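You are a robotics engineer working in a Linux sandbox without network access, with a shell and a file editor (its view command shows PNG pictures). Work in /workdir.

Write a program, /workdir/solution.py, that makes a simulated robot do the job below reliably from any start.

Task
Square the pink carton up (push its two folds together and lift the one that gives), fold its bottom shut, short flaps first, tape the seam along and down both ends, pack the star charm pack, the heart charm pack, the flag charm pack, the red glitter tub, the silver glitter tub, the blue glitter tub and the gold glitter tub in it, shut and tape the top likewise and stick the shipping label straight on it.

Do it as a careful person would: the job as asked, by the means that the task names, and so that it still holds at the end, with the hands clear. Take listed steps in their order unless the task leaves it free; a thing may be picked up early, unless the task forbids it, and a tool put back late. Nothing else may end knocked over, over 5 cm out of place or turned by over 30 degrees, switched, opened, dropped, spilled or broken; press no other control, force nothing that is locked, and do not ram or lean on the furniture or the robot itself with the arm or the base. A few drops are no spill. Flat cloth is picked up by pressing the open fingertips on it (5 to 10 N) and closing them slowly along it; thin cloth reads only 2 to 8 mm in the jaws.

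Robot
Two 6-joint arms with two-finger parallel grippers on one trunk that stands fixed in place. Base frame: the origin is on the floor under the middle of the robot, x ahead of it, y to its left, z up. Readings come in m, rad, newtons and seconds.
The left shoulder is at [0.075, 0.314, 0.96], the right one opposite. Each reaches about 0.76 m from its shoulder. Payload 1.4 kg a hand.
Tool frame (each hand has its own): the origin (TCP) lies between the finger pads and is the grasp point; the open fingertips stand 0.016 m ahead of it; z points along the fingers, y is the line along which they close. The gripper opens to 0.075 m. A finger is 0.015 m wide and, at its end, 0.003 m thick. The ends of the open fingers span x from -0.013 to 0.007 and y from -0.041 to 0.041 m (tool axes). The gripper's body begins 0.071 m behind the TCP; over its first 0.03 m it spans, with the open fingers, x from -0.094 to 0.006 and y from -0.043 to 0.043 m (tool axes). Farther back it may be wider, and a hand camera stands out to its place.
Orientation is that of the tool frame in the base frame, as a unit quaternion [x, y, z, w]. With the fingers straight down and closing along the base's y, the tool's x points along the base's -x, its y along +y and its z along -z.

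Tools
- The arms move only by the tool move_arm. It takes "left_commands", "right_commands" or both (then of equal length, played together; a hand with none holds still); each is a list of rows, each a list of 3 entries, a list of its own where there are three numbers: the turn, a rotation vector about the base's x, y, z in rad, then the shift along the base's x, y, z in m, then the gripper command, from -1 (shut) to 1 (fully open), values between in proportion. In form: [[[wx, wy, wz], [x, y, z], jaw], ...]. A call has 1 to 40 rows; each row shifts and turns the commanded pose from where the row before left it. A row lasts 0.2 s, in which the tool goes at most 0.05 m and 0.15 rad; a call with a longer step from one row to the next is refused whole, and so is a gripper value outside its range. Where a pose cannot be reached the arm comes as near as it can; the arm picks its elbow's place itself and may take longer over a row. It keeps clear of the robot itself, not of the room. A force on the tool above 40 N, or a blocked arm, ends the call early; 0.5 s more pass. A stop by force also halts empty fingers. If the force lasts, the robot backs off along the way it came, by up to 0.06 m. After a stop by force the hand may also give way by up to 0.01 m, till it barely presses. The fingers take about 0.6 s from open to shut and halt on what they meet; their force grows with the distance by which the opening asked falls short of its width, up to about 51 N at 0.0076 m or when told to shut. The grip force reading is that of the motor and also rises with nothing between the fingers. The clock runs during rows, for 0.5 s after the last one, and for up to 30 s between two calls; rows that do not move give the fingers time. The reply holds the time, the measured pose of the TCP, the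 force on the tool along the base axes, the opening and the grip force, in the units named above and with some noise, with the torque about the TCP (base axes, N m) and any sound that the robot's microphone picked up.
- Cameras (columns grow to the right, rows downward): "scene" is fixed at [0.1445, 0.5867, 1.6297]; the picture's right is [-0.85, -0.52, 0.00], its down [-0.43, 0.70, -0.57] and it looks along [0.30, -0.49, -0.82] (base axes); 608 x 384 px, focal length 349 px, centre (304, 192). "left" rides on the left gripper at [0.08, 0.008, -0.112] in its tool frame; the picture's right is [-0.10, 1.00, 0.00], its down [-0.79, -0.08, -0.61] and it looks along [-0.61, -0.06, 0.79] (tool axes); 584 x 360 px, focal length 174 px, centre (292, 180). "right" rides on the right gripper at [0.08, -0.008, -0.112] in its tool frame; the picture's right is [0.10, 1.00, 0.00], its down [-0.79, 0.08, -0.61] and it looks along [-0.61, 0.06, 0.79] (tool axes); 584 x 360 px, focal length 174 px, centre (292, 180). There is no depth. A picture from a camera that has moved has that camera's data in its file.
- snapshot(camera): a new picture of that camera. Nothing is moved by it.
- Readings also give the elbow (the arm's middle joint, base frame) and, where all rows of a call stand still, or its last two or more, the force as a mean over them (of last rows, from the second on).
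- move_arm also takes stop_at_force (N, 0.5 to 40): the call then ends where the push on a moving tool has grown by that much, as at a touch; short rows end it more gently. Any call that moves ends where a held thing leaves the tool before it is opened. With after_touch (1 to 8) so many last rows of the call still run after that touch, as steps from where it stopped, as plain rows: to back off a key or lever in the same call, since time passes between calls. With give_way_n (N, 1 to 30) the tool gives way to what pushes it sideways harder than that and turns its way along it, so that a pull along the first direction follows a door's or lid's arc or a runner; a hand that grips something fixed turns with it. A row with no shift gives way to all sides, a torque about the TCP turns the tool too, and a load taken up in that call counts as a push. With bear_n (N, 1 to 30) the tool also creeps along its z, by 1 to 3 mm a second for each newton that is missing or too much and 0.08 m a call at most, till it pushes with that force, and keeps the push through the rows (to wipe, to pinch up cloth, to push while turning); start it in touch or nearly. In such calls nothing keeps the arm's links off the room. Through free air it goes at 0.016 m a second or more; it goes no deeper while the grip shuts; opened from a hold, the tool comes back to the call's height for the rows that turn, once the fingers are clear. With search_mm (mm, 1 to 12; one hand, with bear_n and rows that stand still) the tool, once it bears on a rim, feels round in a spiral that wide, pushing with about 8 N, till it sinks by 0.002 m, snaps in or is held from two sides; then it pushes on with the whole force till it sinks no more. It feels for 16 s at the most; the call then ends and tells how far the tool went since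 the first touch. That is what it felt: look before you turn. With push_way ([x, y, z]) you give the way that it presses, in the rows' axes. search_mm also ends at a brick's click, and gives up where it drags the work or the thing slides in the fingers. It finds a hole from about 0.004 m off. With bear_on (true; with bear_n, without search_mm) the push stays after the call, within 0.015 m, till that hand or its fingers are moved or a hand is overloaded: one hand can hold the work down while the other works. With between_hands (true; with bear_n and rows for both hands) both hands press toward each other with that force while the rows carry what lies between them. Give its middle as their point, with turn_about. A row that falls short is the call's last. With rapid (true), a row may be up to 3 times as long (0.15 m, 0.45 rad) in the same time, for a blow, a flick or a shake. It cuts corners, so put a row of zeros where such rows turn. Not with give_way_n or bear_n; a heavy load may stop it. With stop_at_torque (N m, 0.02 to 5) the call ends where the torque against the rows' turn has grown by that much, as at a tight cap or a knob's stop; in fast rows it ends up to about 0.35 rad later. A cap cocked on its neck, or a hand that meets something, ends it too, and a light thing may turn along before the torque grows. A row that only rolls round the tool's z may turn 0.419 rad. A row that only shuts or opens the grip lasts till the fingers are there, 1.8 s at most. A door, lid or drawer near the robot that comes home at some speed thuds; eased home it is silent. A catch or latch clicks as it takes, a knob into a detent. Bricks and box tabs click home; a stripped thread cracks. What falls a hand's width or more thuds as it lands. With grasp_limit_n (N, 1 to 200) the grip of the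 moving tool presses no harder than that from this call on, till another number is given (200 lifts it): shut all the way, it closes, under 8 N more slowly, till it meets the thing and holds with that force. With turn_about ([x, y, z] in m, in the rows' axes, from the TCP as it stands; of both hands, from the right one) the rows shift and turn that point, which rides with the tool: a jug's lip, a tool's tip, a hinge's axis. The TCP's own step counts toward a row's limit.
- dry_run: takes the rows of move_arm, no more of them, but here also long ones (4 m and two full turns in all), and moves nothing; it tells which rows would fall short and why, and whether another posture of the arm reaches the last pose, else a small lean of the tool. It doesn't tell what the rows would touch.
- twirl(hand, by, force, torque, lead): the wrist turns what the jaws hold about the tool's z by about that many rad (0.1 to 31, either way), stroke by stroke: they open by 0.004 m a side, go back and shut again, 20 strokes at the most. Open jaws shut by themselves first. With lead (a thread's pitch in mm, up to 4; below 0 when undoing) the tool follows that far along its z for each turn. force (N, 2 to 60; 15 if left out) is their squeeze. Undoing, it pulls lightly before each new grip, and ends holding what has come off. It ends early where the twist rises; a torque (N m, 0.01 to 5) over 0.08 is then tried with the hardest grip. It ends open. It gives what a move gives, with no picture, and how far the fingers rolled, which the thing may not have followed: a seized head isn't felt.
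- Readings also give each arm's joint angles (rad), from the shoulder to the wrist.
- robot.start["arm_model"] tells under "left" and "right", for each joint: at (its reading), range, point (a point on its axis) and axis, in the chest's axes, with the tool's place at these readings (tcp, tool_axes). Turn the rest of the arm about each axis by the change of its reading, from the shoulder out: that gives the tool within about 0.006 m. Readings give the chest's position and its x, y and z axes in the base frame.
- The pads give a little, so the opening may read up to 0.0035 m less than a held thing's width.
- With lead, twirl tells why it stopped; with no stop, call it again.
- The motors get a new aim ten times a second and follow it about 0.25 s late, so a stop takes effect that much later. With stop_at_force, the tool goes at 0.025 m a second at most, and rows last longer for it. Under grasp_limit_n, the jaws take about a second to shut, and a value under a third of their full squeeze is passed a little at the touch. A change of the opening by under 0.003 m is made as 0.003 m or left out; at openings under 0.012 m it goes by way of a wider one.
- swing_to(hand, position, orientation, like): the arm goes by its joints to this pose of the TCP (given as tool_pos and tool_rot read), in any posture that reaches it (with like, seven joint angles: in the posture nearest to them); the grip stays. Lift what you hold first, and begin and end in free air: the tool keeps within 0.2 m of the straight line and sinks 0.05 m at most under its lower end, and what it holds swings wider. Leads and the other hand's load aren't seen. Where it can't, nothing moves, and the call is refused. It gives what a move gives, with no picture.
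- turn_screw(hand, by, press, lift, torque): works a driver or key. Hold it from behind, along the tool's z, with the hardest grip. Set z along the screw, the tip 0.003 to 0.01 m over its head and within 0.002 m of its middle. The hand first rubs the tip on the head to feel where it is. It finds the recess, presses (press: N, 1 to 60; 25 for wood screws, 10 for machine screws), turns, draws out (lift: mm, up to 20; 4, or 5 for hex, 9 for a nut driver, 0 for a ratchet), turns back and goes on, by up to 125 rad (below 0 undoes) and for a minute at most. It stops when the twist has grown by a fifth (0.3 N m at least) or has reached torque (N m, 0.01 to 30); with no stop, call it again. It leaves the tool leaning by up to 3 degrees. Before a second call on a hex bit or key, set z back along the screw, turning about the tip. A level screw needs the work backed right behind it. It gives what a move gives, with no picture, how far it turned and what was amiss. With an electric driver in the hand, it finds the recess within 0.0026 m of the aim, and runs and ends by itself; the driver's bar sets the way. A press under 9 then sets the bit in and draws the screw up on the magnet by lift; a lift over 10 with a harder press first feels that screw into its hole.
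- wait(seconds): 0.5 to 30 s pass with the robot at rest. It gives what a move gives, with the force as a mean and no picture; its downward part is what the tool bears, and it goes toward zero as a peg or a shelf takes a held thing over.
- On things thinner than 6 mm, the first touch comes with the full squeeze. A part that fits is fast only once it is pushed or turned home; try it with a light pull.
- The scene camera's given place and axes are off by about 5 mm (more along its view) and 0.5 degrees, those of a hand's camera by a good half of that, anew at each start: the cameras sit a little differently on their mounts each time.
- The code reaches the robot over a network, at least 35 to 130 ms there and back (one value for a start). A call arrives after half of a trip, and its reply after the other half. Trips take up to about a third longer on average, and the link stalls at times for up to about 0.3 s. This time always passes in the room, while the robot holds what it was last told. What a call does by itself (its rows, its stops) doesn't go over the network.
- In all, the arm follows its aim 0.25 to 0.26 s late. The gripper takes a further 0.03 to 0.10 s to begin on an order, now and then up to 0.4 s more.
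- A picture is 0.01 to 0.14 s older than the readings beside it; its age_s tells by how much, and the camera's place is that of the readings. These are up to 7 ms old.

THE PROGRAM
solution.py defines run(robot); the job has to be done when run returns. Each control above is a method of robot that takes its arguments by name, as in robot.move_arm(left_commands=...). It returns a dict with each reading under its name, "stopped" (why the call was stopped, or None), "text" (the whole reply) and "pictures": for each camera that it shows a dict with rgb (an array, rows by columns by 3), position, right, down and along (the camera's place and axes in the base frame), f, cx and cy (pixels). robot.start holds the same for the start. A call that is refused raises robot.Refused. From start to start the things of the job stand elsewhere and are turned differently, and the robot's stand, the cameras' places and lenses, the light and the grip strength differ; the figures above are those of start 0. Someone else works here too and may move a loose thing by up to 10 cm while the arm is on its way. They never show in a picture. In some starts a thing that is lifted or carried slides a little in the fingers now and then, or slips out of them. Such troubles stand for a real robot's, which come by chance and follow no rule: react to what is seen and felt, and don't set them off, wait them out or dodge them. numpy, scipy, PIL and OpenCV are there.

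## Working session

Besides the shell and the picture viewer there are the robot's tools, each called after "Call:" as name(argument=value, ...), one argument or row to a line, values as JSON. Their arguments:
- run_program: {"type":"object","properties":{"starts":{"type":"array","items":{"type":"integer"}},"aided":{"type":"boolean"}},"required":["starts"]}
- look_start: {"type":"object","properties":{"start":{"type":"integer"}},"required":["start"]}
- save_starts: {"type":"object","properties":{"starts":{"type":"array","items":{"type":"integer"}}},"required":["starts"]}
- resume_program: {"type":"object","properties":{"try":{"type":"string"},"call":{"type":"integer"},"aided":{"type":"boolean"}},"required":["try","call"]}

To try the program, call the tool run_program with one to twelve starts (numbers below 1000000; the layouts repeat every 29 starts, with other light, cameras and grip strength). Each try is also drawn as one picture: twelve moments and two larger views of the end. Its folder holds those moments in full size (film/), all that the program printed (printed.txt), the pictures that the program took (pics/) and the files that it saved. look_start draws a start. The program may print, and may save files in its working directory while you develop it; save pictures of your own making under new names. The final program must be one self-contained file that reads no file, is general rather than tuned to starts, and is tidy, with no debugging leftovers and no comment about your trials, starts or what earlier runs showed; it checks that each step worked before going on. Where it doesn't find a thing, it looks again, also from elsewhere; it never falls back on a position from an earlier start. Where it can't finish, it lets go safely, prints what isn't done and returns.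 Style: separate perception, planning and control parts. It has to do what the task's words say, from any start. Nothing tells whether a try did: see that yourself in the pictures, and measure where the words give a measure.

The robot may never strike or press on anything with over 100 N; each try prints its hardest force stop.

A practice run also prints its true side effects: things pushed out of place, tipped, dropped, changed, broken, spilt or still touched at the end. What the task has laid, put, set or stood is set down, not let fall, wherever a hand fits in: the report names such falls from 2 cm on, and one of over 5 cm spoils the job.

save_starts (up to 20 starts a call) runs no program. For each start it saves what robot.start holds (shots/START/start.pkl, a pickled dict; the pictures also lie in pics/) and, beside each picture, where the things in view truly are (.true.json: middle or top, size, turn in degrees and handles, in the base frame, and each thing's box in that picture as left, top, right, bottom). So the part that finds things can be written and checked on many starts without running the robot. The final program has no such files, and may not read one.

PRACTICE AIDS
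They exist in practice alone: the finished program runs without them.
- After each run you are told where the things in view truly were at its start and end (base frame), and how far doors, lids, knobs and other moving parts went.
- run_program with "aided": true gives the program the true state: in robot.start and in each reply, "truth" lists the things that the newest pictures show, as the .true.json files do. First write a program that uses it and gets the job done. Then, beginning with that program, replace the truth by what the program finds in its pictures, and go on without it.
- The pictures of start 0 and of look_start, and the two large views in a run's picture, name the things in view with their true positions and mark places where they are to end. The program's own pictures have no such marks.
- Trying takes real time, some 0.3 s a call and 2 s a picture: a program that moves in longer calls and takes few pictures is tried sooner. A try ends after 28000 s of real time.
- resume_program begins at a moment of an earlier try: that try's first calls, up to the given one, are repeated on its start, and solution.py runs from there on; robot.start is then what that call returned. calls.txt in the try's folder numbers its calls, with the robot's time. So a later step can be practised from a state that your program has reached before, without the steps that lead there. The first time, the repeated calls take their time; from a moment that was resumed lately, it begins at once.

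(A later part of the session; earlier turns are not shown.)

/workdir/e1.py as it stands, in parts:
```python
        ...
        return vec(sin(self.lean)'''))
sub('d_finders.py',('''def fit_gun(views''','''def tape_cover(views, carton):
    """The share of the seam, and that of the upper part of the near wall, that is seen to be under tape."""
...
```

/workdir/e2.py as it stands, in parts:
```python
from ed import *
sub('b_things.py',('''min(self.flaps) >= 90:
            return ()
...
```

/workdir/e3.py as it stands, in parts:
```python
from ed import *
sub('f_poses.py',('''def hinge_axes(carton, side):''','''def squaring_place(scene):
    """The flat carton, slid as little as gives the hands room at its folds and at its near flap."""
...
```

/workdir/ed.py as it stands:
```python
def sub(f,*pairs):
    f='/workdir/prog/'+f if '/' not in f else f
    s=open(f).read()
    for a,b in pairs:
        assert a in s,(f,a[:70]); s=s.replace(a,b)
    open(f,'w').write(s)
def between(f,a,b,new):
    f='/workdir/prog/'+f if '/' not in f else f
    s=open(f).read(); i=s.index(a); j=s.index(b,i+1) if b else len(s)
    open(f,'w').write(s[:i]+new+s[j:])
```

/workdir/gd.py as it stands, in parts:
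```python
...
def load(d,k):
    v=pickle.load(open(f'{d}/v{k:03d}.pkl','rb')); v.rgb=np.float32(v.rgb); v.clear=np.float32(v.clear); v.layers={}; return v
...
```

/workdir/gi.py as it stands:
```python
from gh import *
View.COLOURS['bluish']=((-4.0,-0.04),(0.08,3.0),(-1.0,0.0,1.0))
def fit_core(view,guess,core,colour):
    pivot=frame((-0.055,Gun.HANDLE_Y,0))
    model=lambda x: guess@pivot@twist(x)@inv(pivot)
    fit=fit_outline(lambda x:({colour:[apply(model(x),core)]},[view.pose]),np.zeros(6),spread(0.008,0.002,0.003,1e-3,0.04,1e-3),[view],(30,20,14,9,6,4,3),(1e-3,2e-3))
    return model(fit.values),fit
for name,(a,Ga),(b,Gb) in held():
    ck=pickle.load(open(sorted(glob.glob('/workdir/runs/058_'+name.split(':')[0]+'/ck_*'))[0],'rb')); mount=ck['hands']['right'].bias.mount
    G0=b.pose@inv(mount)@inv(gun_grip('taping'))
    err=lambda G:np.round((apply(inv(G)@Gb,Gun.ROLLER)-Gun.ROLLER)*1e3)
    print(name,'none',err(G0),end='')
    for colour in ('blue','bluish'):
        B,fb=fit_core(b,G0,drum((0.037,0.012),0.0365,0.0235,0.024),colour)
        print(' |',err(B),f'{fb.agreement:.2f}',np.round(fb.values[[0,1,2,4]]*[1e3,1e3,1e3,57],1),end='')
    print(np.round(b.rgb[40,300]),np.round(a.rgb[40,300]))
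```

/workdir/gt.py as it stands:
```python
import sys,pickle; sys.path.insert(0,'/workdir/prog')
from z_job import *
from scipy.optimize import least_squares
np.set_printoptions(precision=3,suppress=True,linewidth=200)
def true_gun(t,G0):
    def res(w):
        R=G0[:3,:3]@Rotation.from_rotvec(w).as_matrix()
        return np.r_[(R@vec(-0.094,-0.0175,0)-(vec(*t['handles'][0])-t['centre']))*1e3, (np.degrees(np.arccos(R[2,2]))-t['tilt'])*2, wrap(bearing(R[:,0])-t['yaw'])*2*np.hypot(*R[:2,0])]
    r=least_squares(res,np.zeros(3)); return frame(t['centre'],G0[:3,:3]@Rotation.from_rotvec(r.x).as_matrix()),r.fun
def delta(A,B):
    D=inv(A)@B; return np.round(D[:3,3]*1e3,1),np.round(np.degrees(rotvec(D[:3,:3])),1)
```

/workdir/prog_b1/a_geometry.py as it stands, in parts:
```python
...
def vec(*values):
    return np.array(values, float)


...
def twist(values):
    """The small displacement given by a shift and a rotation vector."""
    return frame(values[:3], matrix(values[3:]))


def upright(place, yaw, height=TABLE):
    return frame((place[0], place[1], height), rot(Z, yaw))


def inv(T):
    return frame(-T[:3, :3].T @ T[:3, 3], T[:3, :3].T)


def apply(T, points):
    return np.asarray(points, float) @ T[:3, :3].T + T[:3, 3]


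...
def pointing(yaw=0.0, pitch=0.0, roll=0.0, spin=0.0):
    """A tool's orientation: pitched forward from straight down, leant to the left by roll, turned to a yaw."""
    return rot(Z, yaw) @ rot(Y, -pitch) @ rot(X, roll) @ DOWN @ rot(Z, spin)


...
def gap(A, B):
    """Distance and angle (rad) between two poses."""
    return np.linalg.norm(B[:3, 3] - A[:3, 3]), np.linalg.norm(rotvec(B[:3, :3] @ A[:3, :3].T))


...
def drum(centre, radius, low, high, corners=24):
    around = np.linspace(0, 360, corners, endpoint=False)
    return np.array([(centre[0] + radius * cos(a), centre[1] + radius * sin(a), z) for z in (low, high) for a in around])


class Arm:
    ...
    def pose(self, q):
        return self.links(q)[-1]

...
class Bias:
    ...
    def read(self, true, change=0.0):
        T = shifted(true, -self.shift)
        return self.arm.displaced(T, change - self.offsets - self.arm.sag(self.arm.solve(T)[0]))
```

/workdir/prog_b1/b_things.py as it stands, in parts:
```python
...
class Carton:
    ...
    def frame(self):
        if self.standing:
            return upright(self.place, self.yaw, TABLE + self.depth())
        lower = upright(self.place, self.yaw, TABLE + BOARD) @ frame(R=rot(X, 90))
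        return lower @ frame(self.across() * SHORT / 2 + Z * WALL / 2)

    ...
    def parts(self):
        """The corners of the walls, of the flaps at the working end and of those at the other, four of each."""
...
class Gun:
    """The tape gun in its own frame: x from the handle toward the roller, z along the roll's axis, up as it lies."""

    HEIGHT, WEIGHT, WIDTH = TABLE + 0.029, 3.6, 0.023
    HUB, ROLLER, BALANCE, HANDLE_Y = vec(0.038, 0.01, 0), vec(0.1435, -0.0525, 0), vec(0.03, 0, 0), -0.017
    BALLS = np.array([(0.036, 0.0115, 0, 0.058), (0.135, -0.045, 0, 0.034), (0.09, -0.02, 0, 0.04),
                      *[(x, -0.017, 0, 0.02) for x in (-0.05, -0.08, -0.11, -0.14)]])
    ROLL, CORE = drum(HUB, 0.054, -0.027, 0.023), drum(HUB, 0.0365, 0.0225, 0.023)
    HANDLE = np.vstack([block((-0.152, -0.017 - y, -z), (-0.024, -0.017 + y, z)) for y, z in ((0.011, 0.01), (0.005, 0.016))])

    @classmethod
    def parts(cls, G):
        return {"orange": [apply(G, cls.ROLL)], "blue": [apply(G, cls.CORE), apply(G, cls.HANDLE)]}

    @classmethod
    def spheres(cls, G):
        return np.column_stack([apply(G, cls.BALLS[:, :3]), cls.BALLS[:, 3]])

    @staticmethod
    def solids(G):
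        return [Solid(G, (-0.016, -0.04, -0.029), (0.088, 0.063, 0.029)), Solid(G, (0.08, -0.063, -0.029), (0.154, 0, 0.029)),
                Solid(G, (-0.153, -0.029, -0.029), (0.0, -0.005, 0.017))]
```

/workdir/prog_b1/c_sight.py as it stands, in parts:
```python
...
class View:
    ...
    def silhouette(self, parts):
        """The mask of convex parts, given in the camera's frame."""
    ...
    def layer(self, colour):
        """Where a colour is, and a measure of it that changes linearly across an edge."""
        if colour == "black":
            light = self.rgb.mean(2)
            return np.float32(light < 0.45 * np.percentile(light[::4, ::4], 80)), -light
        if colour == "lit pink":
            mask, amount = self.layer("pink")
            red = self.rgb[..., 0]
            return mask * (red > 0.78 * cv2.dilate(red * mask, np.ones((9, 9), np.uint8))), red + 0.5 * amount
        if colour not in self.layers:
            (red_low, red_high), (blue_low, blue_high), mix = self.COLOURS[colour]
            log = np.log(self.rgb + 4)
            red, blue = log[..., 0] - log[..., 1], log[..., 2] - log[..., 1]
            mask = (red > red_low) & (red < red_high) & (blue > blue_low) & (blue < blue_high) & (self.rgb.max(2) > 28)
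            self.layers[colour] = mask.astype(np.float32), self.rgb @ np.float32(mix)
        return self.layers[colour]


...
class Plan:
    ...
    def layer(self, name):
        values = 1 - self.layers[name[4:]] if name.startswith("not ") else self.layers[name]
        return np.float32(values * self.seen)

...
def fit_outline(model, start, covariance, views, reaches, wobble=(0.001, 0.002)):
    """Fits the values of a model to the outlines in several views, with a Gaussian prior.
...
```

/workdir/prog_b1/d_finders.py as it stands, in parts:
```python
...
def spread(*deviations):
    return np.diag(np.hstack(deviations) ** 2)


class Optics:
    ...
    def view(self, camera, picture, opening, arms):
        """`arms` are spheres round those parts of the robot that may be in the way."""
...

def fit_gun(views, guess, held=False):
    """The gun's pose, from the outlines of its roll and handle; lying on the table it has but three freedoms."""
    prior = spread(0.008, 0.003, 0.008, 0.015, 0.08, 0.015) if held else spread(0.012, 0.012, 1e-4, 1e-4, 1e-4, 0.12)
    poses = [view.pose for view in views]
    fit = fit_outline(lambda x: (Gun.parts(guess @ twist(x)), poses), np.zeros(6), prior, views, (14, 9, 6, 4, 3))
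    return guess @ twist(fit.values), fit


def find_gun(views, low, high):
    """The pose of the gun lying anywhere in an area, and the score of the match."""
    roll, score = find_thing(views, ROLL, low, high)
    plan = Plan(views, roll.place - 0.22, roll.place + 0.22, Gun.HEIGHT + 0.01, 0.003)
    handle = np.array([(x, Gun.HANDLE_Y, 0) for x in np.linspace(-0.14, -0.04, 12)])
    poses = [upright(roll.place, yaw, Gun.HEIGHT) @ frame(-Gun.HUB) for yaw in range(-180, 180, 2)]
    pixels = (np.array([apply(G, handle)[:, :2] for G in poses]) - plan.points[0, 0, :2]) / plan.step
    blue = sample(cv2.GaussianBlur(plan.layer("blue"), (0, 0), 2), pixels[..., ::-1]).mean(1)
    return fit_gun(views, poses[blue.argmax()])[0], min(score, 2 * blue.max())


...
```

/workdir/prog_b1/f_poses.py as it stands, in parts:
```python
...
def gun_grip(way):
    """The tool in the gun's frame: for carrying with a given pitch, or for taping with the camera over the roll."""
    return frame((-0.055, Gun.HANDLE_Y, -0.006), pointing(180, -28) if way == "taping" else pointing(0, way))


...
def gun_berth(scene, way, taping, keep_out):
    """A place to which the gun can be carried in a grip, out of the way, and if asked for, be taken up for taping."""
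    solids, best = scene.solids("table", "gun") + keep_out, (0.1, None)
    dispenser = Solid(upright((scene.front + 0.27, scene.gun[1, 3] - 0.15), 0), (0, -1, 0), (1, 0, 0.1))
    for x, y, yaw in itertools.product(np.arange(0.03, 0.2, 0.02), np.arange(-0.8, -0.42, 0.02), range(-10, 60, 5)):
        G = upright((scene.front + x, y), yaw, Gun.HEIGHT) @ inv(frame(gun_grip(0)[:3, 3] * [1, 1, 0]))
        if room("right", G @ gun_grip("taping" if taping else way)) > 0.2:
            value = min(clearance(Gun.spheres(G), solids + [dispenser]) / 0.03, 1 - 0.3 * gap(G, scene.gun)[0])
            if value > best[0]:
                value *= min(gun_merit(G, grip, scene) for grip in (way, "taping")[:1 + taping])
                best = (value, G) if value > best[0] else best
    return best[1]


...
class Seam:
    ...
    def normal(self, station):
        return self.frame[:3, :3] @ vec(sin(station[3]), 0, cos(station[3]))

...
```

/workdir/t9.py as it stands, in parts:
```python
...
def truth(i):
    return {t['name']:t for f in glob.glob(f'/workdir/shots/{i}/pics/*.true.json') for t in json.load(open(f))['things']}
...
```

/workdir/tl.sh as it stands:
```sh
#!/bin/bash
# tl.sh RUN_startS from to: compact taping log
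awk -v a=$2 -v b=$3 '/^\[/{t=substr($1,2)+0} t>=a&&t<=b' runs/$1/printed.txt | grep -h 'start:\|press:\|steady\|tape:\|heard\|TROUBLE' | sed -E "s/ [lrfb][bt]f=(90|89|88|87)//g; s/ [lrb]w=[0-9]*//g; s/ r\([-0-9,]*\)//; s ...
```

```bash
cd /workdir; cat >> gt.py <<'E'
class Refused(Exception): pass
import __main__; __main__.Refused=Refused
E
python3 gi.py
```

```text
start10:69 none [ 2.  1. 10.] | [0. 2. 2.] 0.88 [ 2.  -1.2  2.5 -1.6] | [0. 2. 2.] 0.88 [ 2.  -1.2  2.5 -1.6][10. 26. 51.] [ 54.  90. 143.]
start16:62 none [1. 0. 2.] | [-1.  1.  3.] 1.00 [ 1.3 -0.6 -0.2  0.2] | [-1.  1.  3.] 1.00 [ 1.3 -0.6 -0.2  0.2][14. 29. 58.] [ 55.  88. 146.]
start16:77 none [ 2.  0. -0.] | [-0.  1.  4.] 1.00 [ 2.4 -1.1 -0.8  1. ] | [-0.  1.  4.] 1.00 [ 2.4 -1.1 -0.8  1. ][12. 29. 58.] [ 48.  79. 131.]
start2:63 none [ 3. -1. 17.] | [-0.  1.  4.] 0.97 [ 3.6 -1.4  3.7 -2.6] | [-0.  1.  4.] 0.97 [ 3.6 -1.4  3.7 -2.6][ 9. 25. 54.] [ 67. 110. 173.]
start2:75 none [ 3. -1. 16.] | [-1.  1.  5.] 0.84 [ 4.2 -1.9  3.3 -2.4] | [-1.  1.  5.] 0.86 [ 4.2 -1.9  3.4 -2.2][ 9. 25. 54.] [ 76. 116. 179.]
start2:90 none [ 3. -2. 17.] | [-2.  0.  4.] 0.92 [ 5.3 -2.1  3.8 -2.7] | [-2.  0.  4.] 0.92 [ 5.3 -2.1  3.8 -2.7][11. 30. 63.] [ 88. 130. 193.]
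start2:193 none [ 5.  2. 11.] | [-0.  3.  1.] 0.89 [ 5.4 -1.5  2.9 -2.1] | [-0.  3.  1.] 0.89 [ 5.4 -1.5  2.9 -2.1][12. 30. 62.] [ 75. 115. 179.]
start2:210 none [ 4.  0. 12.] | [-2.  2.  2.] 0.81 [ 5.9 -1.5  3.1 -2. ] | [-2.  2.  3.] 0.81 [ 5.8 -1.5  3.3 -1.8][10. 27. 58.] [ 82. 125. 189.]
start22:105 none [ 4. -0. -3.] | [-0.  2. -2.] 0.35 [ 4.3 -1.6  0.1  0.2] | [-0.  2. -3.] 0.32 [ 4.3 -1.7  0.2  0. ][10. 30. 63.] [ 63. 101. 159.]
start25:65 none [-0. -1. 15.] | [-2.  0.  6.] 1.00 [ 1.7 -1.   3.1 -1.8] | [-2.  0.  6.] 1.00 [ 1.7 -1.   3.1 -1.8][ 7. 21. 46.] [ 44.  78. 131.]
start25:77 none [ 5. -1.  2.] | [-3.  0.  1.] 0.97 [ 7.6 -1.7  0.5 -0.1] | [-3.  0.  1.] 0.97 [ 7.6 -1.7  0.5 -0.1][ 9. 23. 51.] [ 46.  78. 128.]
start25:91 none [ 0. -1. 16.] | [-2.  0.  5.] 1.00 [ 3.  -1.5  3.3 -2.2] | [-2.  0.  5.] 1.00 [ 3.  -1.5  3.3 -2.2][ 9. 27. 60.] [ 38.  67. 115.]
start4:66 none [ 2. -2. -5.] | [-3.  1.  1.] 1.00 [ 5.  -2.3 -1.5  1.1] | [-3.  1.  1.] 1.00 [ 5.  -2.3 -1.5  1.1][15. 36. 73.] [ 60. 102. 166.]
start4:81 none [ 1. -1. -2.] | [-2.  1.  0.] 1.00 [ 2.7 -2.2 -0.8  0.5] | [-2.  1.  0.] 1.00 [ 2.7 -2.2 -0.8  0.5][15. 33. 67.] [ 55.  94. 152.]
start7:83 none [1. 0. 0.] | [-3.  2. -2.] 0.16 [ 3.9 -2.   0.9 -0.2] | [-3.  2.  1.] 0.16 [ 4.2 -2.1  0.   0.3][13. 30. 61.] [ 49.  84. 138.]
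start7:95 none [ 1. -0. -1.] | [-2.  2. -4.] 0.14 [ 3.7 -2.   1.3 -0.3] | [-2.  2. -4.] 0.14 [ 3.7 -2.   1.3 -0.3][12. 27. 55.] [ 50.  85. 140.]
start7:110 none [ 5.  2. -6.] | [-1.  3. -4.] 0.09 [ 5.8 -1.  -0.4  0.4] | [-1.  4. -6.] 0.11 [ 5.5 -1.4  0.2  0.1][13. 30. 61.] [ 49.  89. 149.]
```

```bash
cd /workdir; python3 - <<'E'
from ed import *
sub('c_sight.py',('''        if colour not in self.layers:
            (red_low''','''        if colour == "deep blue":
            mask, amount = self.layer("blue")
            return mask * (amount > 0.5 * cv2.dilate(amount, np.ones((15, 15), np.uint8))), amount
        if colour not in self.layers:
            (red_low'''))
sub('./gi.py',("('blue','bluish')","('deep blue',)"),("0.0235,0.024","0.0235,0.0235"),("print(np.round(b.rgb[40,300]),np.round(a.rgb[40,300]))","A,fa=fit_core(a,a.pose@inv(mount)@inv(gun_grip('taping')),drum((0.037,0.012),0.0365,0.0235,0.0235),colour); print(f'   first {fa.agreement:.2f}',np.round((apply(inv(A)@Ga,Gun.ROLLER)-Gun.ROLLER)*1e3))"))
E
python3 gi.py
```

```text
start10:69 none [ 2.  1. 10.] | [0. 2. 1.] 0.88 [ 2.  -1.2  2.6 -1.8]   first 0.18 [1. 1. 7.]
start16:62 none [1. 0. 2.] | [-1.  1.  2.] 1.00 [ 1.4 -0.6 -0.2  0. ]   first 0.61 [1. 2. 3.]
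start16:77 none [ 2.  0. -0.] | [-0.  1.  4.] 1.00 [ 2.4 -1.1 -0.8  0.8]   first 0.47 [1. 1. 5.]
start2:63 none [ 3. -1. 17.] | [-0.  0.  5.] 0.92 [ 3.6 -1.4  3.7 -2.4]   first 0.05 [ 0.  0. 11.]
start2:75 none [ 3. -1. 16.] | [-1.  1.  4.] 0.84 [ 4.2 -1.9  3.4 -2.6]   first 0.00 [ 4. -4. 14.]
start2:90 none [ 3. -2. 17.] | [-2.  0.  4.] 0.89 [ 5.3 -2.1  3.8 -2.8]   first 0.00 [ 5. -4. 14.]
start2:193 none [ 5.  2. 11.] | [-0.  3.  0.] 0.81 [ 5.4 -1.5  2.9 -2.3]   first 0.05 [ 3. -1.  9.]
start2:210 none [ 4.  0. 12.] | [-2.  2.  1.] 0.81 [ 6.  -1.5  3.1 -2.3]   first 0.00 [ 6. -3. 10.]
start22:105 none [ 4. -0. -3.] | [-2.  0. -2.] 0.08 [ 6.1 -0.5 -0.1  0.2]   first 0.18 [ 2. -1.  1.]
start25:65 none [-0. -1. 15.] | [-2.  0.  5.] 1.00 [ 1.7 -1.1  3.2 -2. ]   first 0.41 [ 1. -0. -2.]
start25:77 none [ 5. -1.  2.] | [-3.  0.  1.] 1.00 [ 7.5 -1.7  0.5 -0.2]   first 0.42 [-0. -0.  3.]
start25:91 none [ 0. -1. 16.] | [-2.  0.  4.] 1.00 [ 3.  -1.5  3.3 -2.4]   first 0.50 [ 1. -0.  4.]
start4:66 none [ 2. -2. -5.] | [-3.  1. -0.] 1.00 [ 5.  -2.3 -1.5  0.9]   first 0.83 [ 2. -2.  0.]
start4:81 none [ 1. -1. -2.] | [-2.  1. -1.] 0.97 [ 2.7 -2.2 -0.9  0.2]   first 0.58 [ 2. -2.  3.]
start7:83 none [1. 0. 0.] | [-3.  2.  0.] 0.11 [ 4.  -1.4  0.2  0.1]   first 0.00 [11. -3.  2.]
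start7:95 none [ 1. -0. -1.] | [-2.  2. -3.] 0.14 [ 3.8 -1.9  0.8 -0.1]   first 0.00 [10. -6.  3.]
start7:110 none [ 5.  2. -6.] | [-1.  4. -6.] 0.11 [ 5.7 -1.4  0.2  0.2]   first 0.00 [14. -1. -4.]
```

```bash
cd /workdir; cat > /tmp/q.py <<'E'
import sys; sys.path.insert(0,'/workdir')
from gh import *
ims=[]
for d,k in (('058_start7',83),('058_start22',105),('058_start2',75),('058_start25',65)):
    v=load('/workdir/runs/'+d,k); im=np.uint8((v.rgb[:130,150:420]*2).clip(0,255)); ims.append(cv2.resize(im,None,fx=2.8,fy=2.8,interpolation=cv2.INTER_NEAREST)[::-1,::-1])
    x=280; col=v.rgb[:130,x]; e=np.argmax((col[:,2]-col[:,0])<10); print(d,[tuple(int(t) for t in c) for c in col[e-5:e+7]])
cv2.imwrite('/workdir/v/a.png',np.vstack([np.hstack(ims[:2]),np.hstack(ims[2:])])[...,::-1])
E
python3 /tmp/q.py
```

```text
058_start7 [(15, 32, 65), (15, 32, 65), (15, 30, 59), (9, 21, 44), (2, 7, 23), (4, 1, 7), (19, 4, 2), (48, 20, 7), (76, 38, 15), (88, 43, 17), (90, 43, 15), (89, 42, 13)]
058_start22 [(13, 33, 68), (13, 33, 68), (15, 33, 66), (13, 27, 56), (7, 14, 35), (3, 3, 12), (13, 4, 3), (43, 22, 9), (73, 41, 19), (86, 47, 19), (88, 46, 17), (88, 46, 17)]
058_start2 [(11, 29, 59), (13, 30, 59), (12, 26, 50), (3, 11, 28), (0, 2, 10), (2, 0, 2), (10, 2, 0), (37, 16, 4), (67, 37, 16), (76, 41, 15), (75, 39, 12), (74, 37, 11)]
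058_start25 [(9, 24, 50), (10, 25, 50), (12, 26, 50), (12, 23, 43), (3, 7, 20), (1, 1, 7), (4, 0, 1), (17, 4, 1), (45, 22, 9), (66, 35, 13), (69, 34, 9), (70, 33, 7)]
```

View /workdir/v/a.png

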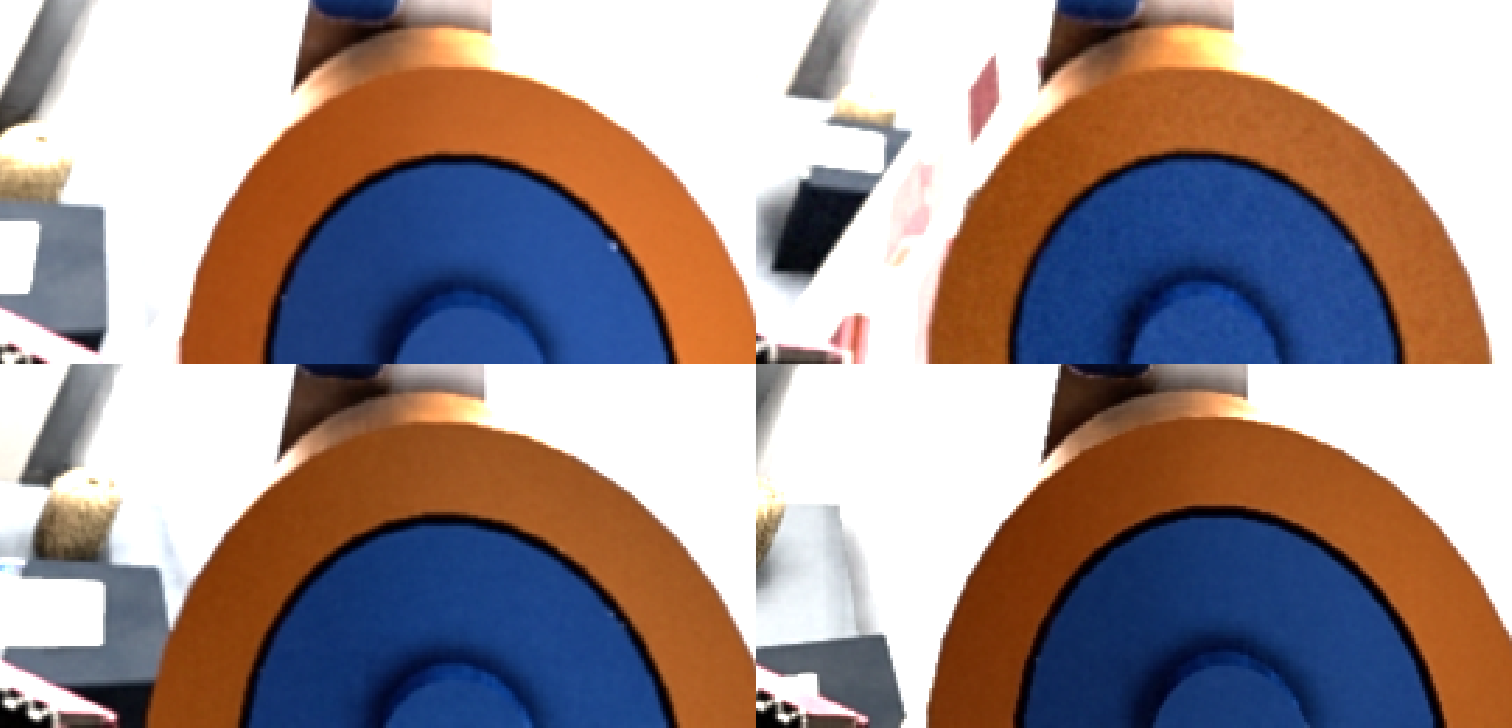

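```bash
cd /workdir; python3 - <<'E'
from ed import *
sub('c_sight.py',("np.ones((15, 15), np.uint8))), amount","np.ones((15, 15), np.uint8))), self.rgb[..., 2].copy()"))
E
python3 gi.py
```

```text
start10:69 none [ 2.  1. 10.] | [0. 2. 1.] 1.00 [ 2.3 -1.1  2.2 -1.7]   first 0.42 [1. 0. 7.]
start16:62 none [1. 0. 2.] | [-1.  1.  2.] 1.00 [ 1.5 -0.6 -0.5 -0.1]   first 0.59 [1. 2. 4.]
start16:77 none [ 2.  0. -0.] | [-0.  1.  4.] 1.00 [ 2.5 -1.1 -0.8  0.8]   first 0.56 [1. 1. 5.]
start2:63 none [ 3. -1. 17.] | [-1.  0.  5.] 0.97 [ 3.9 -1.3  3.5 -2.3]   first 0.41 [0. 0. 7.]
start2:75 none [ 3. -1. 16.] | [-1.  1.  6.] 0.97 [ 4.4 -1.8  3.4 -2. ]   first 0.38 [-1. -2.  8.]
start2:90 none [ 3. -2. 17.] | [-2. -0.  5.] 1.00 [ 5.5 -2.   3.8 -2.4]   first 0.33 [-2. -1.  8.]
start2:193 none [ 5.  2. 11.] | [-1.  3.  2.] 0.97 [ 5.6 -1.4  3.1 -1.7]   first 0.35 [0. 1. 4.]
start2:210 none [ 4.  0. 12.] | [-2.  1.  3.] 0.97 [ 6.2 -1.4  2.9 -1.9]   first 0.33 [-1. -2.  5.]
start22:105 none [ 4. -0. -3.] | [-2.  1.  1.] 1.00 [ 5.6 -1.4 -1.   0.9]   first 0.49 [ 0. -1.  6.]
start25:65 none [-0. -1. 15.] | [-2.  0.  4.] 1.00 [ 2.  -1.   2.7 -2.3]   first 0.51 [ 1. -0. -1.]
start25:77 none [ 5. -1.  2.] | [-3.  0.  2.] 1.00 [ 7.8 -1.6  0.1 -0.1]   first 0.47 [ 1. -1.  1.]
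start25:91 none [ 0. -1. 16.] | [-3.  0.  5.] 1.00 [ 3.1 -1.5  3.3 -2.1]   first 0.55 [ 0. -0.  5.]
start4:66 none [ 2. -2. -5.] | [-3.  1. -0.] 1.00 [ 5.1 -2.3 -1.6  0.9]   first 0.94 [ 2. -2.  2.]
start4:81 none [ 1. -1. -2.] | [-2.  1. -0.] 1.00 [ 2.8 -2.2 -1.   0.2]   first 0.64 [ 1. -2.  3.]
start7:83 none [1. 0. 0.] | [-4.  2. -1.] 1.00 [ 4.4 -1.9  0.5 -0.1]   first 0.65 [ 7. -1.  1.]
start7:95 none [ 1. -0. -1.] | [-3.  2. -1.] 1.00 [ 4.5 -2.2  0.3  0.4]   first 0.54 [ 6. -3.  3.]
start7:110 none [ 5.  2. -6.] | [-2.  4. -1.] 1.00 [ 7.  -1.4 -1.3  1.1]   first 0.97 [7. 0. 1.]
```

```bash
cd /workdir; python3 - <<'E'
from ed import *
between('d_finders.py','def fit_gun(','def find_gun(','''def fit_gun(views, guess):
    """The pose of the gun on the table, from the outlines of its roll and handle."""
    prior, poses = spread(0.012, 0.012, 1e-4, 1e-4, 1e-4, 0.12), [view.pose for view in views]
    return guess @ twist(fit_outline(lambda x: (Gun.parts(guess @ twist(x)), poses), np.zeros(6), prior, views, (14, 9, 6, 4, 3)).values)


def gun_near(view, guess):
    """The pose of the gun if a view shows it about where it is thought to lie, else None."""
    G = fit_gun([view], fit_gun([view], guess))
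    coloured = np.maximum(view.layer("orange")[0], view.layer("blue")[0])
    masks = [view.silhouette([apply(inv(view.pose) @ G, part)]) * view.clear for part in (Gun.ROLL, Gun.HANDLE)]
    return G if all((mask * coloured).sum() > 0.7 * mask.sum() > 50 for mask in masks) else None


def gun_in_hand(view, guess):
    """The pose of the gun in the fingers, between which it may have slid and turned, from its roll's core; or None."""
    def pose(x):
        return guess @ frame(Gun.GRIP) @ twist(x) @ frame(-Gun.GRIP)

    fit = fit_outline(lambda x: ({"deep blue": [apply(pose(x), Gun.CORE)]}, [view.pose]), np.zeros(6),
                      spread(0.008, 0.002, 0.003, 1e-3, 0.04, 1e-3), [view], (40, 30, 20, 14, 9, 6, 4, 3))
    return pose(fit.values) if fit.agreement > 0.5 else None


''')
sub('d_finders.py',("return fit_gun(views, poses[blue.argmax()])[0], min","return fit_gun(views, poses[blue.argmax()]), min"))
sub('b_things.py',("HUB, ROLLER, BALANCE, HANDLE_Y = vec(0.038, 0.01, 0), vec(0.1435, -0.0525, 0), vec(0.03, 0, 0), -0.017",
"HUB, ROLLER, BALANCE, GRIP = vec(0.038, 0.011, 0), vec(0.1435, -0.0525, 0), vec(0.03, 0, 0), vec(-0.055, -0.017, -0.006)"),
("drum(HUB, 0.0365, 0.0225, 0.023)","drum(HUB, 0.0365, 0.0225, 0.0228)"))
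sub('d_finders.py',("(x, Gun.HANDLE_Y, 0)","(x, Gun.GRIP[1], 0)"))
sub('f_poses.py',("frame((-0.055, Gun.HANDLE_Y, -0.006), pointing(180","frame(Gun.GRIP, pointing(180"),("inv(frame(gun_grip(0)[:3, 3] * [1, 1, 0]))","frame(-Gun.GRIP * [1, 1, 0])"))
E
grep -n "HANDLE_Y\|fit_gun" prog/*.py dry.py | cut -c1-140
cat > /tmp/q.py <<'E'
import sys; sys.path.insert(0,'/workdir')
from gh import *
rng=np.random.default_rng(0); ok=[];bad=[]
def cov(view,G):
    coloured = np.maximum(view.layer("orange")[0], view.layer("blue")[0])
    masks = [view.silhouette([apply(inv(view.pose) @ G, part)]) * view.clear for part in (Gun.ROLL, Gun.HANDLE)]
    return [round(float((m*coloured).sum()/(m.sum()+1)),2) for m in masks]
for d in sorted(glob.glob('/workdir/runs/058_*')):
    for m in re.finditer(r'gun \[(\d+)\] \(\d+,-?\d+,769\).* n(\d+)',open(d+'/printed.txt').read()):
        v=load(d,int(m[1])); t=v.truth.get('blue tape gun')
        if not t or v.pose[2,3]<0.86 and abs(v.pose[2,2])>0.7 or rng.random()<0.5: continue
        G=upright(t['centre'][:2],t['yaw'],Gun.HEIGHT)
        if np.linalg.norm(v.pose[:3,3]-G[:3,3])<0.15: continue
        for s in (0.006,0.04):
            F=fit_gun([v],fit_gun([v],G@twist(np.r_[rng.normal(0,s,2),0,0,0,rng.normal(0,s*3)]))); e=gap(F,G)[0]
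            (ok if e<0.011 else bad).append((*cov(v,F),round(e*1e3)))
print(len(ok),sorted(ok,key=lambda o:min(o[:2]))[:12]); print(len(bad),sorted(bad,key=lambda o:-min(o[:2]))[:12])
E
python3 /tmp/q.py
```

```text
prog/d_finders.py:160:def fit_gun(views, guess):
prog/d_finders.py:168:    G = fit_gun([view], fit_gun([view], guess))
prog/d_finders.py:192:    return fit_gun(views, poses[blue.argmax()]), min(score, 2 * blue.max())
prog/i_carry.py:187:            seen, fit = fit_gun([self.eyes.view("right")], before)
prog/i_carry.py:232:        G, fit = fit_gun([view], T @ inv(self.first_hold), held=True)
prog/i_carry.py:252:        seen, fit = fit_gun([self.eyes.view("right")], G)
dry.py:12:    m.expect=soft; m.search_carton=lambda v,g,*a:g; m.flap_angle=lambda v,c,s:c.angle(s); m.fit_gun=lambda v,g,**k:(g,Fit(0,0,1,99
69 [(0.15, 0.95, 1), (0.49, 0.89, 2), (0.52, 0.88, 1), (0.55, 0.87, 2), (0.58, 0.83, 4), (0.59, 0.88, 2), (0.59, 0.89, 2), (0.6, 0.84, 4), (0.61, 0.87, 1), (0.61, 0.84, 5), (0.61, 0.84, 5), (0.62, 0.86, 1)]
37 [(0.77, 0.91, 14), (0.77, 0.91, 14), (0.86, 0.72, 81), (0.49, 0.71, 115), (0.55, 0.4, 69), (0.91, 0.3, 68), (0.64, 0.25, 51), (0.63, 0.24, 61), (0.72, 0.19, 21), (0.16, 0.81, 87), (0.65, 0.08, 19), (0.49, 0.07, 41)]
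```

```bash
cd /workdir; for d in runs/05[2-7]_* runs/058_start2 runs/058_start10 runs/039_start0; do echo -n "$d: "; for f in $(ls $d/ck_* 2>/dev/null); do echo -n "$(basename $f .pkl | cut -d_ -f3 | cut -d. -f1)@$(date -r $f +%H:%M:%S) "; done; echo; done | cut -c1-520; nproc; free -m | head -2
```

```text
runs/052_start10: 544@21:55:33 607@21:58:51 658@22:01:38 
runs/053_start10: 711@22:28:59 767@22:32:04 797@22:33:30 854@22:36:12 903@22:38:34 926@22:40:21 967@22:43:38 992@22:45:32 
runs/054_start10: 
runs/055_start10: 
runs/056_start10: 487@23:17:37 
runs/057_start10: 480@23:23:31 503@23:24:33 524@23:25:20 
runs/058_start2: 88@23:58:33 109@23:59:19 167@00:01:30 207@00:03:41 235@00:05:10 291@00:07:25 332@00:09:45 356@00:11:06 635@00:25:01 688@00:26:54 717@00:27:52 733@00:28:29 791@00:30:51 842@00:33:03 893@00:35:16 950@00:37:28 1002@00:39:46 1059@00:42:05 1128@00:44:44 1149@00:45:49 1240@00:52:02 1265@00:53:43 1511@01:10:20 1531@01:11:14 
runs/058_start10: 88@00:00:10 108@00:00:54 161@00:03:00 216@00:05:48 244@00:07:07 299@00:09:10 342@00:11:27 365@00:12:34 
runs/039_start0: 
2
               total        used        free      shared  buff/cache   available
Mem:            3987         357        3409          13         458        3629
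```

```bash
cd /workdir; ./tl.sh 058_start10 402 445 | cut -c1-105 | sed -n '3,12p;20,40p'; echo; ./tl.sh 058_start4 488 530 | cut -c1-100; echo;  ./tl.sh 058_start2 570 610 | cut -c1-100 | sed -n 2,12p; ./tl.sh 058_start2 1318 1334 | cut -c1-100
```

```text
[403] start:62 l(436,-102,934) e(1,0,-2) F(-1,0,10) w38 R(133,-1,-57) Rt(139,-10,-61) | C(546,-76,866) y1
[404] e(0,1,3) F(10,-3,-2) R(122,5,-51) Rt(125,-6,-55) | C(546,-76,866) y148 rip
[405] e(2,1,6) F(11,-3,-2) R(125,6,-48) Rt(126,-3,-53) | C(546,-75,867) y148
[406] e(2,1,6) F(8,-2,-4) R(125,6,-48) Rt(126,-3,-53) | C(546,-75,867) y148 rip
[408] e(3,2,3) F(4,-2,-6) R(125,9,-25) Rt(122,-2,-30) | C(545,-75,867) y148 rip
[409] e(1,2,3) F(6,-2,-6) R(124,6,-3) Rt(123,-6,-8) | C(545,-75,867) y148
[410] e(0,-3,-4) F(6,-2,-5) R(123,-4,3) Rt(122,-15,-2) | C(545,-75,867) y148
[412] e(2,-8,-6) F(7,0,2) R(112,-12,7) Rt(117,-27,4) | C(546,-76,866) y148
[414] e(6,-6,2) F(4,0,3) R(92,-3,11) Rt(96,-15,10) | C(546,-76,866) y148
[415] e(-1,1,1) F(4,0,2) R(38,2,12) Rt(44,-12,11) | C(546,-76,866) y148
[430] e(0,0,-1) F(-1,-3,-5) R(-122,0,8) Rt(-118,-9,7) | C(545,-76,866) y148 bbf=53
[431] e(1,-2,2) F(-1,-1,-1) R(-124,-2,9) Rt(-117,-13,11) | C(545,-76,866) y148 bbf=53
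[432] e(2,-1,6) F(-1,1,0) R(-120,1,3) Rt(-117,-8,3) | C(545,-76,866) y148 bbf=53
[434] e(2,-1,6) F(-1,2,1) R(-120,2,3) Rt(-117,-8,3) | C(545,-76,866) y148 bbf=53
[434] e(2,1,6) F(-1,2,-1) R(-122,4,2) Rt(-119,-6,3) | C(545,-76,866) y148 bbf=53
[436] e(2,1,6) F(-7,4,0) R(-121,5,1) Rt(-115,-7,4) | C(546,-77,866) y148 bbf=53
[437] e(5,3,23) F(-12,4,11) R(-109,16,0) Rt(-104,6,6) | C(554,-77,866) y148 bbf=53 ftf=3
[438] e(11,6,35) F(-14,5,16) R(-90,30,-7) Rt(-84,15,6) | C(574,-75,865) y151 bbf=53 ftf=11
[440] e(15,0,30) F(-8,3,10) R(-54,23,-9) Rt(-44,9,7) | C(587,-76,864) y157 t89 bbf=46
[442] tape:99 e(15,0,38) F(0,-2,3) R(-70,23,1) Rt(-61,8,7) | C(587,-77,864) y157 t89 bbf=45
[443] tape:100 l(511,-73,982) e(4,0,-4) F(-1,0,-2) w0 e(0,2,2) F(0,-2,-7) R(-120,6,36) Rt(-115,-13,34) | 


[488] e(2,-5,-5) F(8,-1,-1) R(113,-10,7) Rt(115,-8,5) | C(501,-81,866) y151
[490] e(6,-5,1) F(5,-1,4) R(91,-3,10) Rt(93,-1,9) | C(501,-81,866) y151 rip
[491] e(-2,1,1) F(4,0,2) R(43,2,11) Rt(44,4,10) | C(501,-81,866) y151
[494] steady:75 l(467,-70,957) e(1,5,-4) F(-7,4,-2) w0 R(43,1,11) Rt(44,4,10) | C(501,-81,866) y151
[495] steady:77 l(463,-76,930) e(-4,-1,-6) F(0,0,18) w0 R(42,1,11) Rt(44,4,10) | C(501,-81,866) y151
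[497] e(-3,2,1) F(4,2,3) R(-2,3,11) Rt(-2,7,10) | C(501,-81,866) y151 rip
[500] e(0,1,1) F(3,1,3) R(-38,5,11) Rt(-37,7,10) | C(501,-81,866) y151 rip
[502] e(-2,1,1) F(0,0,3) R(-73,1,11) Rt(-72,5,10) | C(501,-81,866) y151 rip
[503] e(1,0,-1) F(1,0,2) R(-100,1,12) Rt(-100,4,9) | C(501,-81,866) y151
[504] e(-2,1,0) F(0,-2,-5) R(-121,3,9) Rt(-116,7,9) | C(501,-81,866) y151
[505] e(-1,-1,0) F(0,-1,-2) R(-118,-1,10) Rt(-115,4,9) | C(501,-81,866) y151
[506] e(0,-1,1) F(0,-2,-5) R(-122,-1,8) Rt(-118,3,9) | C(501,-81,866) y151
[507] e(2,1,8) F(-3,1,0) R(-119,2,4) Rt(-120,8,3) | C(501,-81,866) y151
[508] e(2,1,7) F(-4,0,3) R(-119,6,4) Rt(-118,12,4) | C(501,-81,866) y151
[508] e(2,2,7) F(-2,2,2) R(-119,6,4) Rt(-120,12,4) | C(501,-81,866) y151
[510] e(0,3,7) F(-7,7,4) R(-121,8,2) Rt(-119,12,4) | C(501,-81,866) y151
[511] e(4,0,19) F(-12,6,11) R(-106,7,0) Rt(-103,10,5) | C(511,-81,866) y155
[512] e(9,5,32) F(-13,6,16) R(-84,25,-7) Rt(-84,13,3) | C(531,-85,866) y157
[514] e(4,19,39) F(-11,6,13) R(-84,56,-8) Rt(-84,15,4) | C(531,-85,866) y157
[515] e(7,18,40) F(-12,3,14) R(-84,57,-9) Rt(-84,16,4) | C(531,-85,866) y157
[516] e(8,18,41) F(-10,5,15) R(-83,57,-9) Rt(-88,16,3) | C(531,-85,866) y157
[517] e(11,16,42) F(-10,5,17) R(-79,58,-9) Rt(-85,16,4) | C(531,-85,866) y157 snap
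[519] tape:99 e(7,13,27) F(0,2,4) R(-91,40,-25) Rt(-95,-6,-19) | C(531,-86,866) y157
[520] tape:100 l(471,-74,981) e(4,1,-4) F(5,-3,-1) w0 e(0,-1,-1) F(-2,-2,-9) R(-108,1,35) Rt(-111,-4

[570] e(4,-4,2) F(4,0,4) R(89,-3,12) Rt(89,-17,10) | C(490,-70,866) y150 rip
[572] e(-1,1,1) F(3,0,2) R(40,1,13) Rt(42,-14,10) | C(490,-70,866) y150
[574] steady:75 l(457,-57,959) e(2,4,-2) F(-5,3,0) w0 R(40,1,13) Rt(41,-14,10) | C(490,-70,866) y150
[576] steady:77 l(450,-61,930) e(-5,0,-6) F(-1,1,17) w0 R(40,1,13) Rt(41,-14,10) | C(490,-70,866) y1
[578] e(-2,1,0) F(3,0,2) R(-1,2,12) Rt(0,-11,10) | C(490,-70,866) y150 rip,
[581] e(-1,0,1) F(1,2,2) R(-39,1,12) Rt(-36,-12,10) | C(490,-70,866) y150 rip
[583] e(-2,0,0) F(1,0,3) R(-73,-1,12) Rt(-72,-13,9) | C(490,-70,866) y150 rip
[585] e(0,0,0) F(0,0,3) R(-101,0,13) Rt(-99,-15,10) | C(490,-70,866) y150
[586] e(-3,4,1) F(0,-4,-7) R(-124,6,10) Rt(-121,-8,7) | C(490,-70,866) y150
[587] e(-1,2,0) F(-1,1,-3) R(-121,3,10) Rt(-120,-9,6) | C(490,-70,866) y150
[588] e(0,1,0) F(0,1,-4) R(-117,1,12) Rt(-116,-11,10) | C(490,-70,866) y150

[1319] start:61 e(-3,0,-6) F(6,-1,-4) R(134,-5,-60) Rt(142,-13,-62) | C(487,-87,793) y-36
[1320] start:62 l(377,-101,859) e(0,0,-3) F(1,-1,12) w39 R(139,-1,-57) Rt(144,-12,-61) | C(487,-87,7
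[1321] e(1,2,3) F(8,-3,-4) R(124,5,-51) Rt(125,-6,-55) | C(487,-87,793) y-36 rip
[1322] e(2,2,4) F(9,-4,-4) R(127,6,-50) Rt(125,-3,-55) | C(487,-87,793) y-36
[1323] e(2,2,4) F(9,-4,-3) R(127,6,-50) Rt(126,-3,-54) | C(487,-87,793) y-36 snap,
[1324] e(3,3,4) F(5,-3,-8) R(127,10,-24) Rt(123,-2,-29) | C(487,-87,793) y-36 rip
[1326] e(2,2,3) F(6,-3,-8) R(127,7,-3) Rt(125,-3,-7) | C(486,-87,792) y-36 rip
[1327] e(1,0,0) F(3,-3,-3) R(122,1,6) Rt(121,-10,1) | C(486,-87,792) y-37
[1329] e(1,-5,-4) F(6,-2,1) R(111,-9,8) Rt(114,-22,6) | C(486,-87,792) y-37
[1330] e(4,-6,2) F(3,-2,4) R(89,-3,12) Rt(93,-16,10) | C(486,-87,792) y-37 rip
[1332] e(-2,2,1) F(3,0,2) R(40,1,13) Rt(45,-10,11) | C(486,-87,792) y-36
[1334] steady:75 l(455,-76,886) e(5,3,0) F(-6,4,0) w0 R(40,0,13) Rt(43,-9,11) | C(486,-87,792) y-37
```

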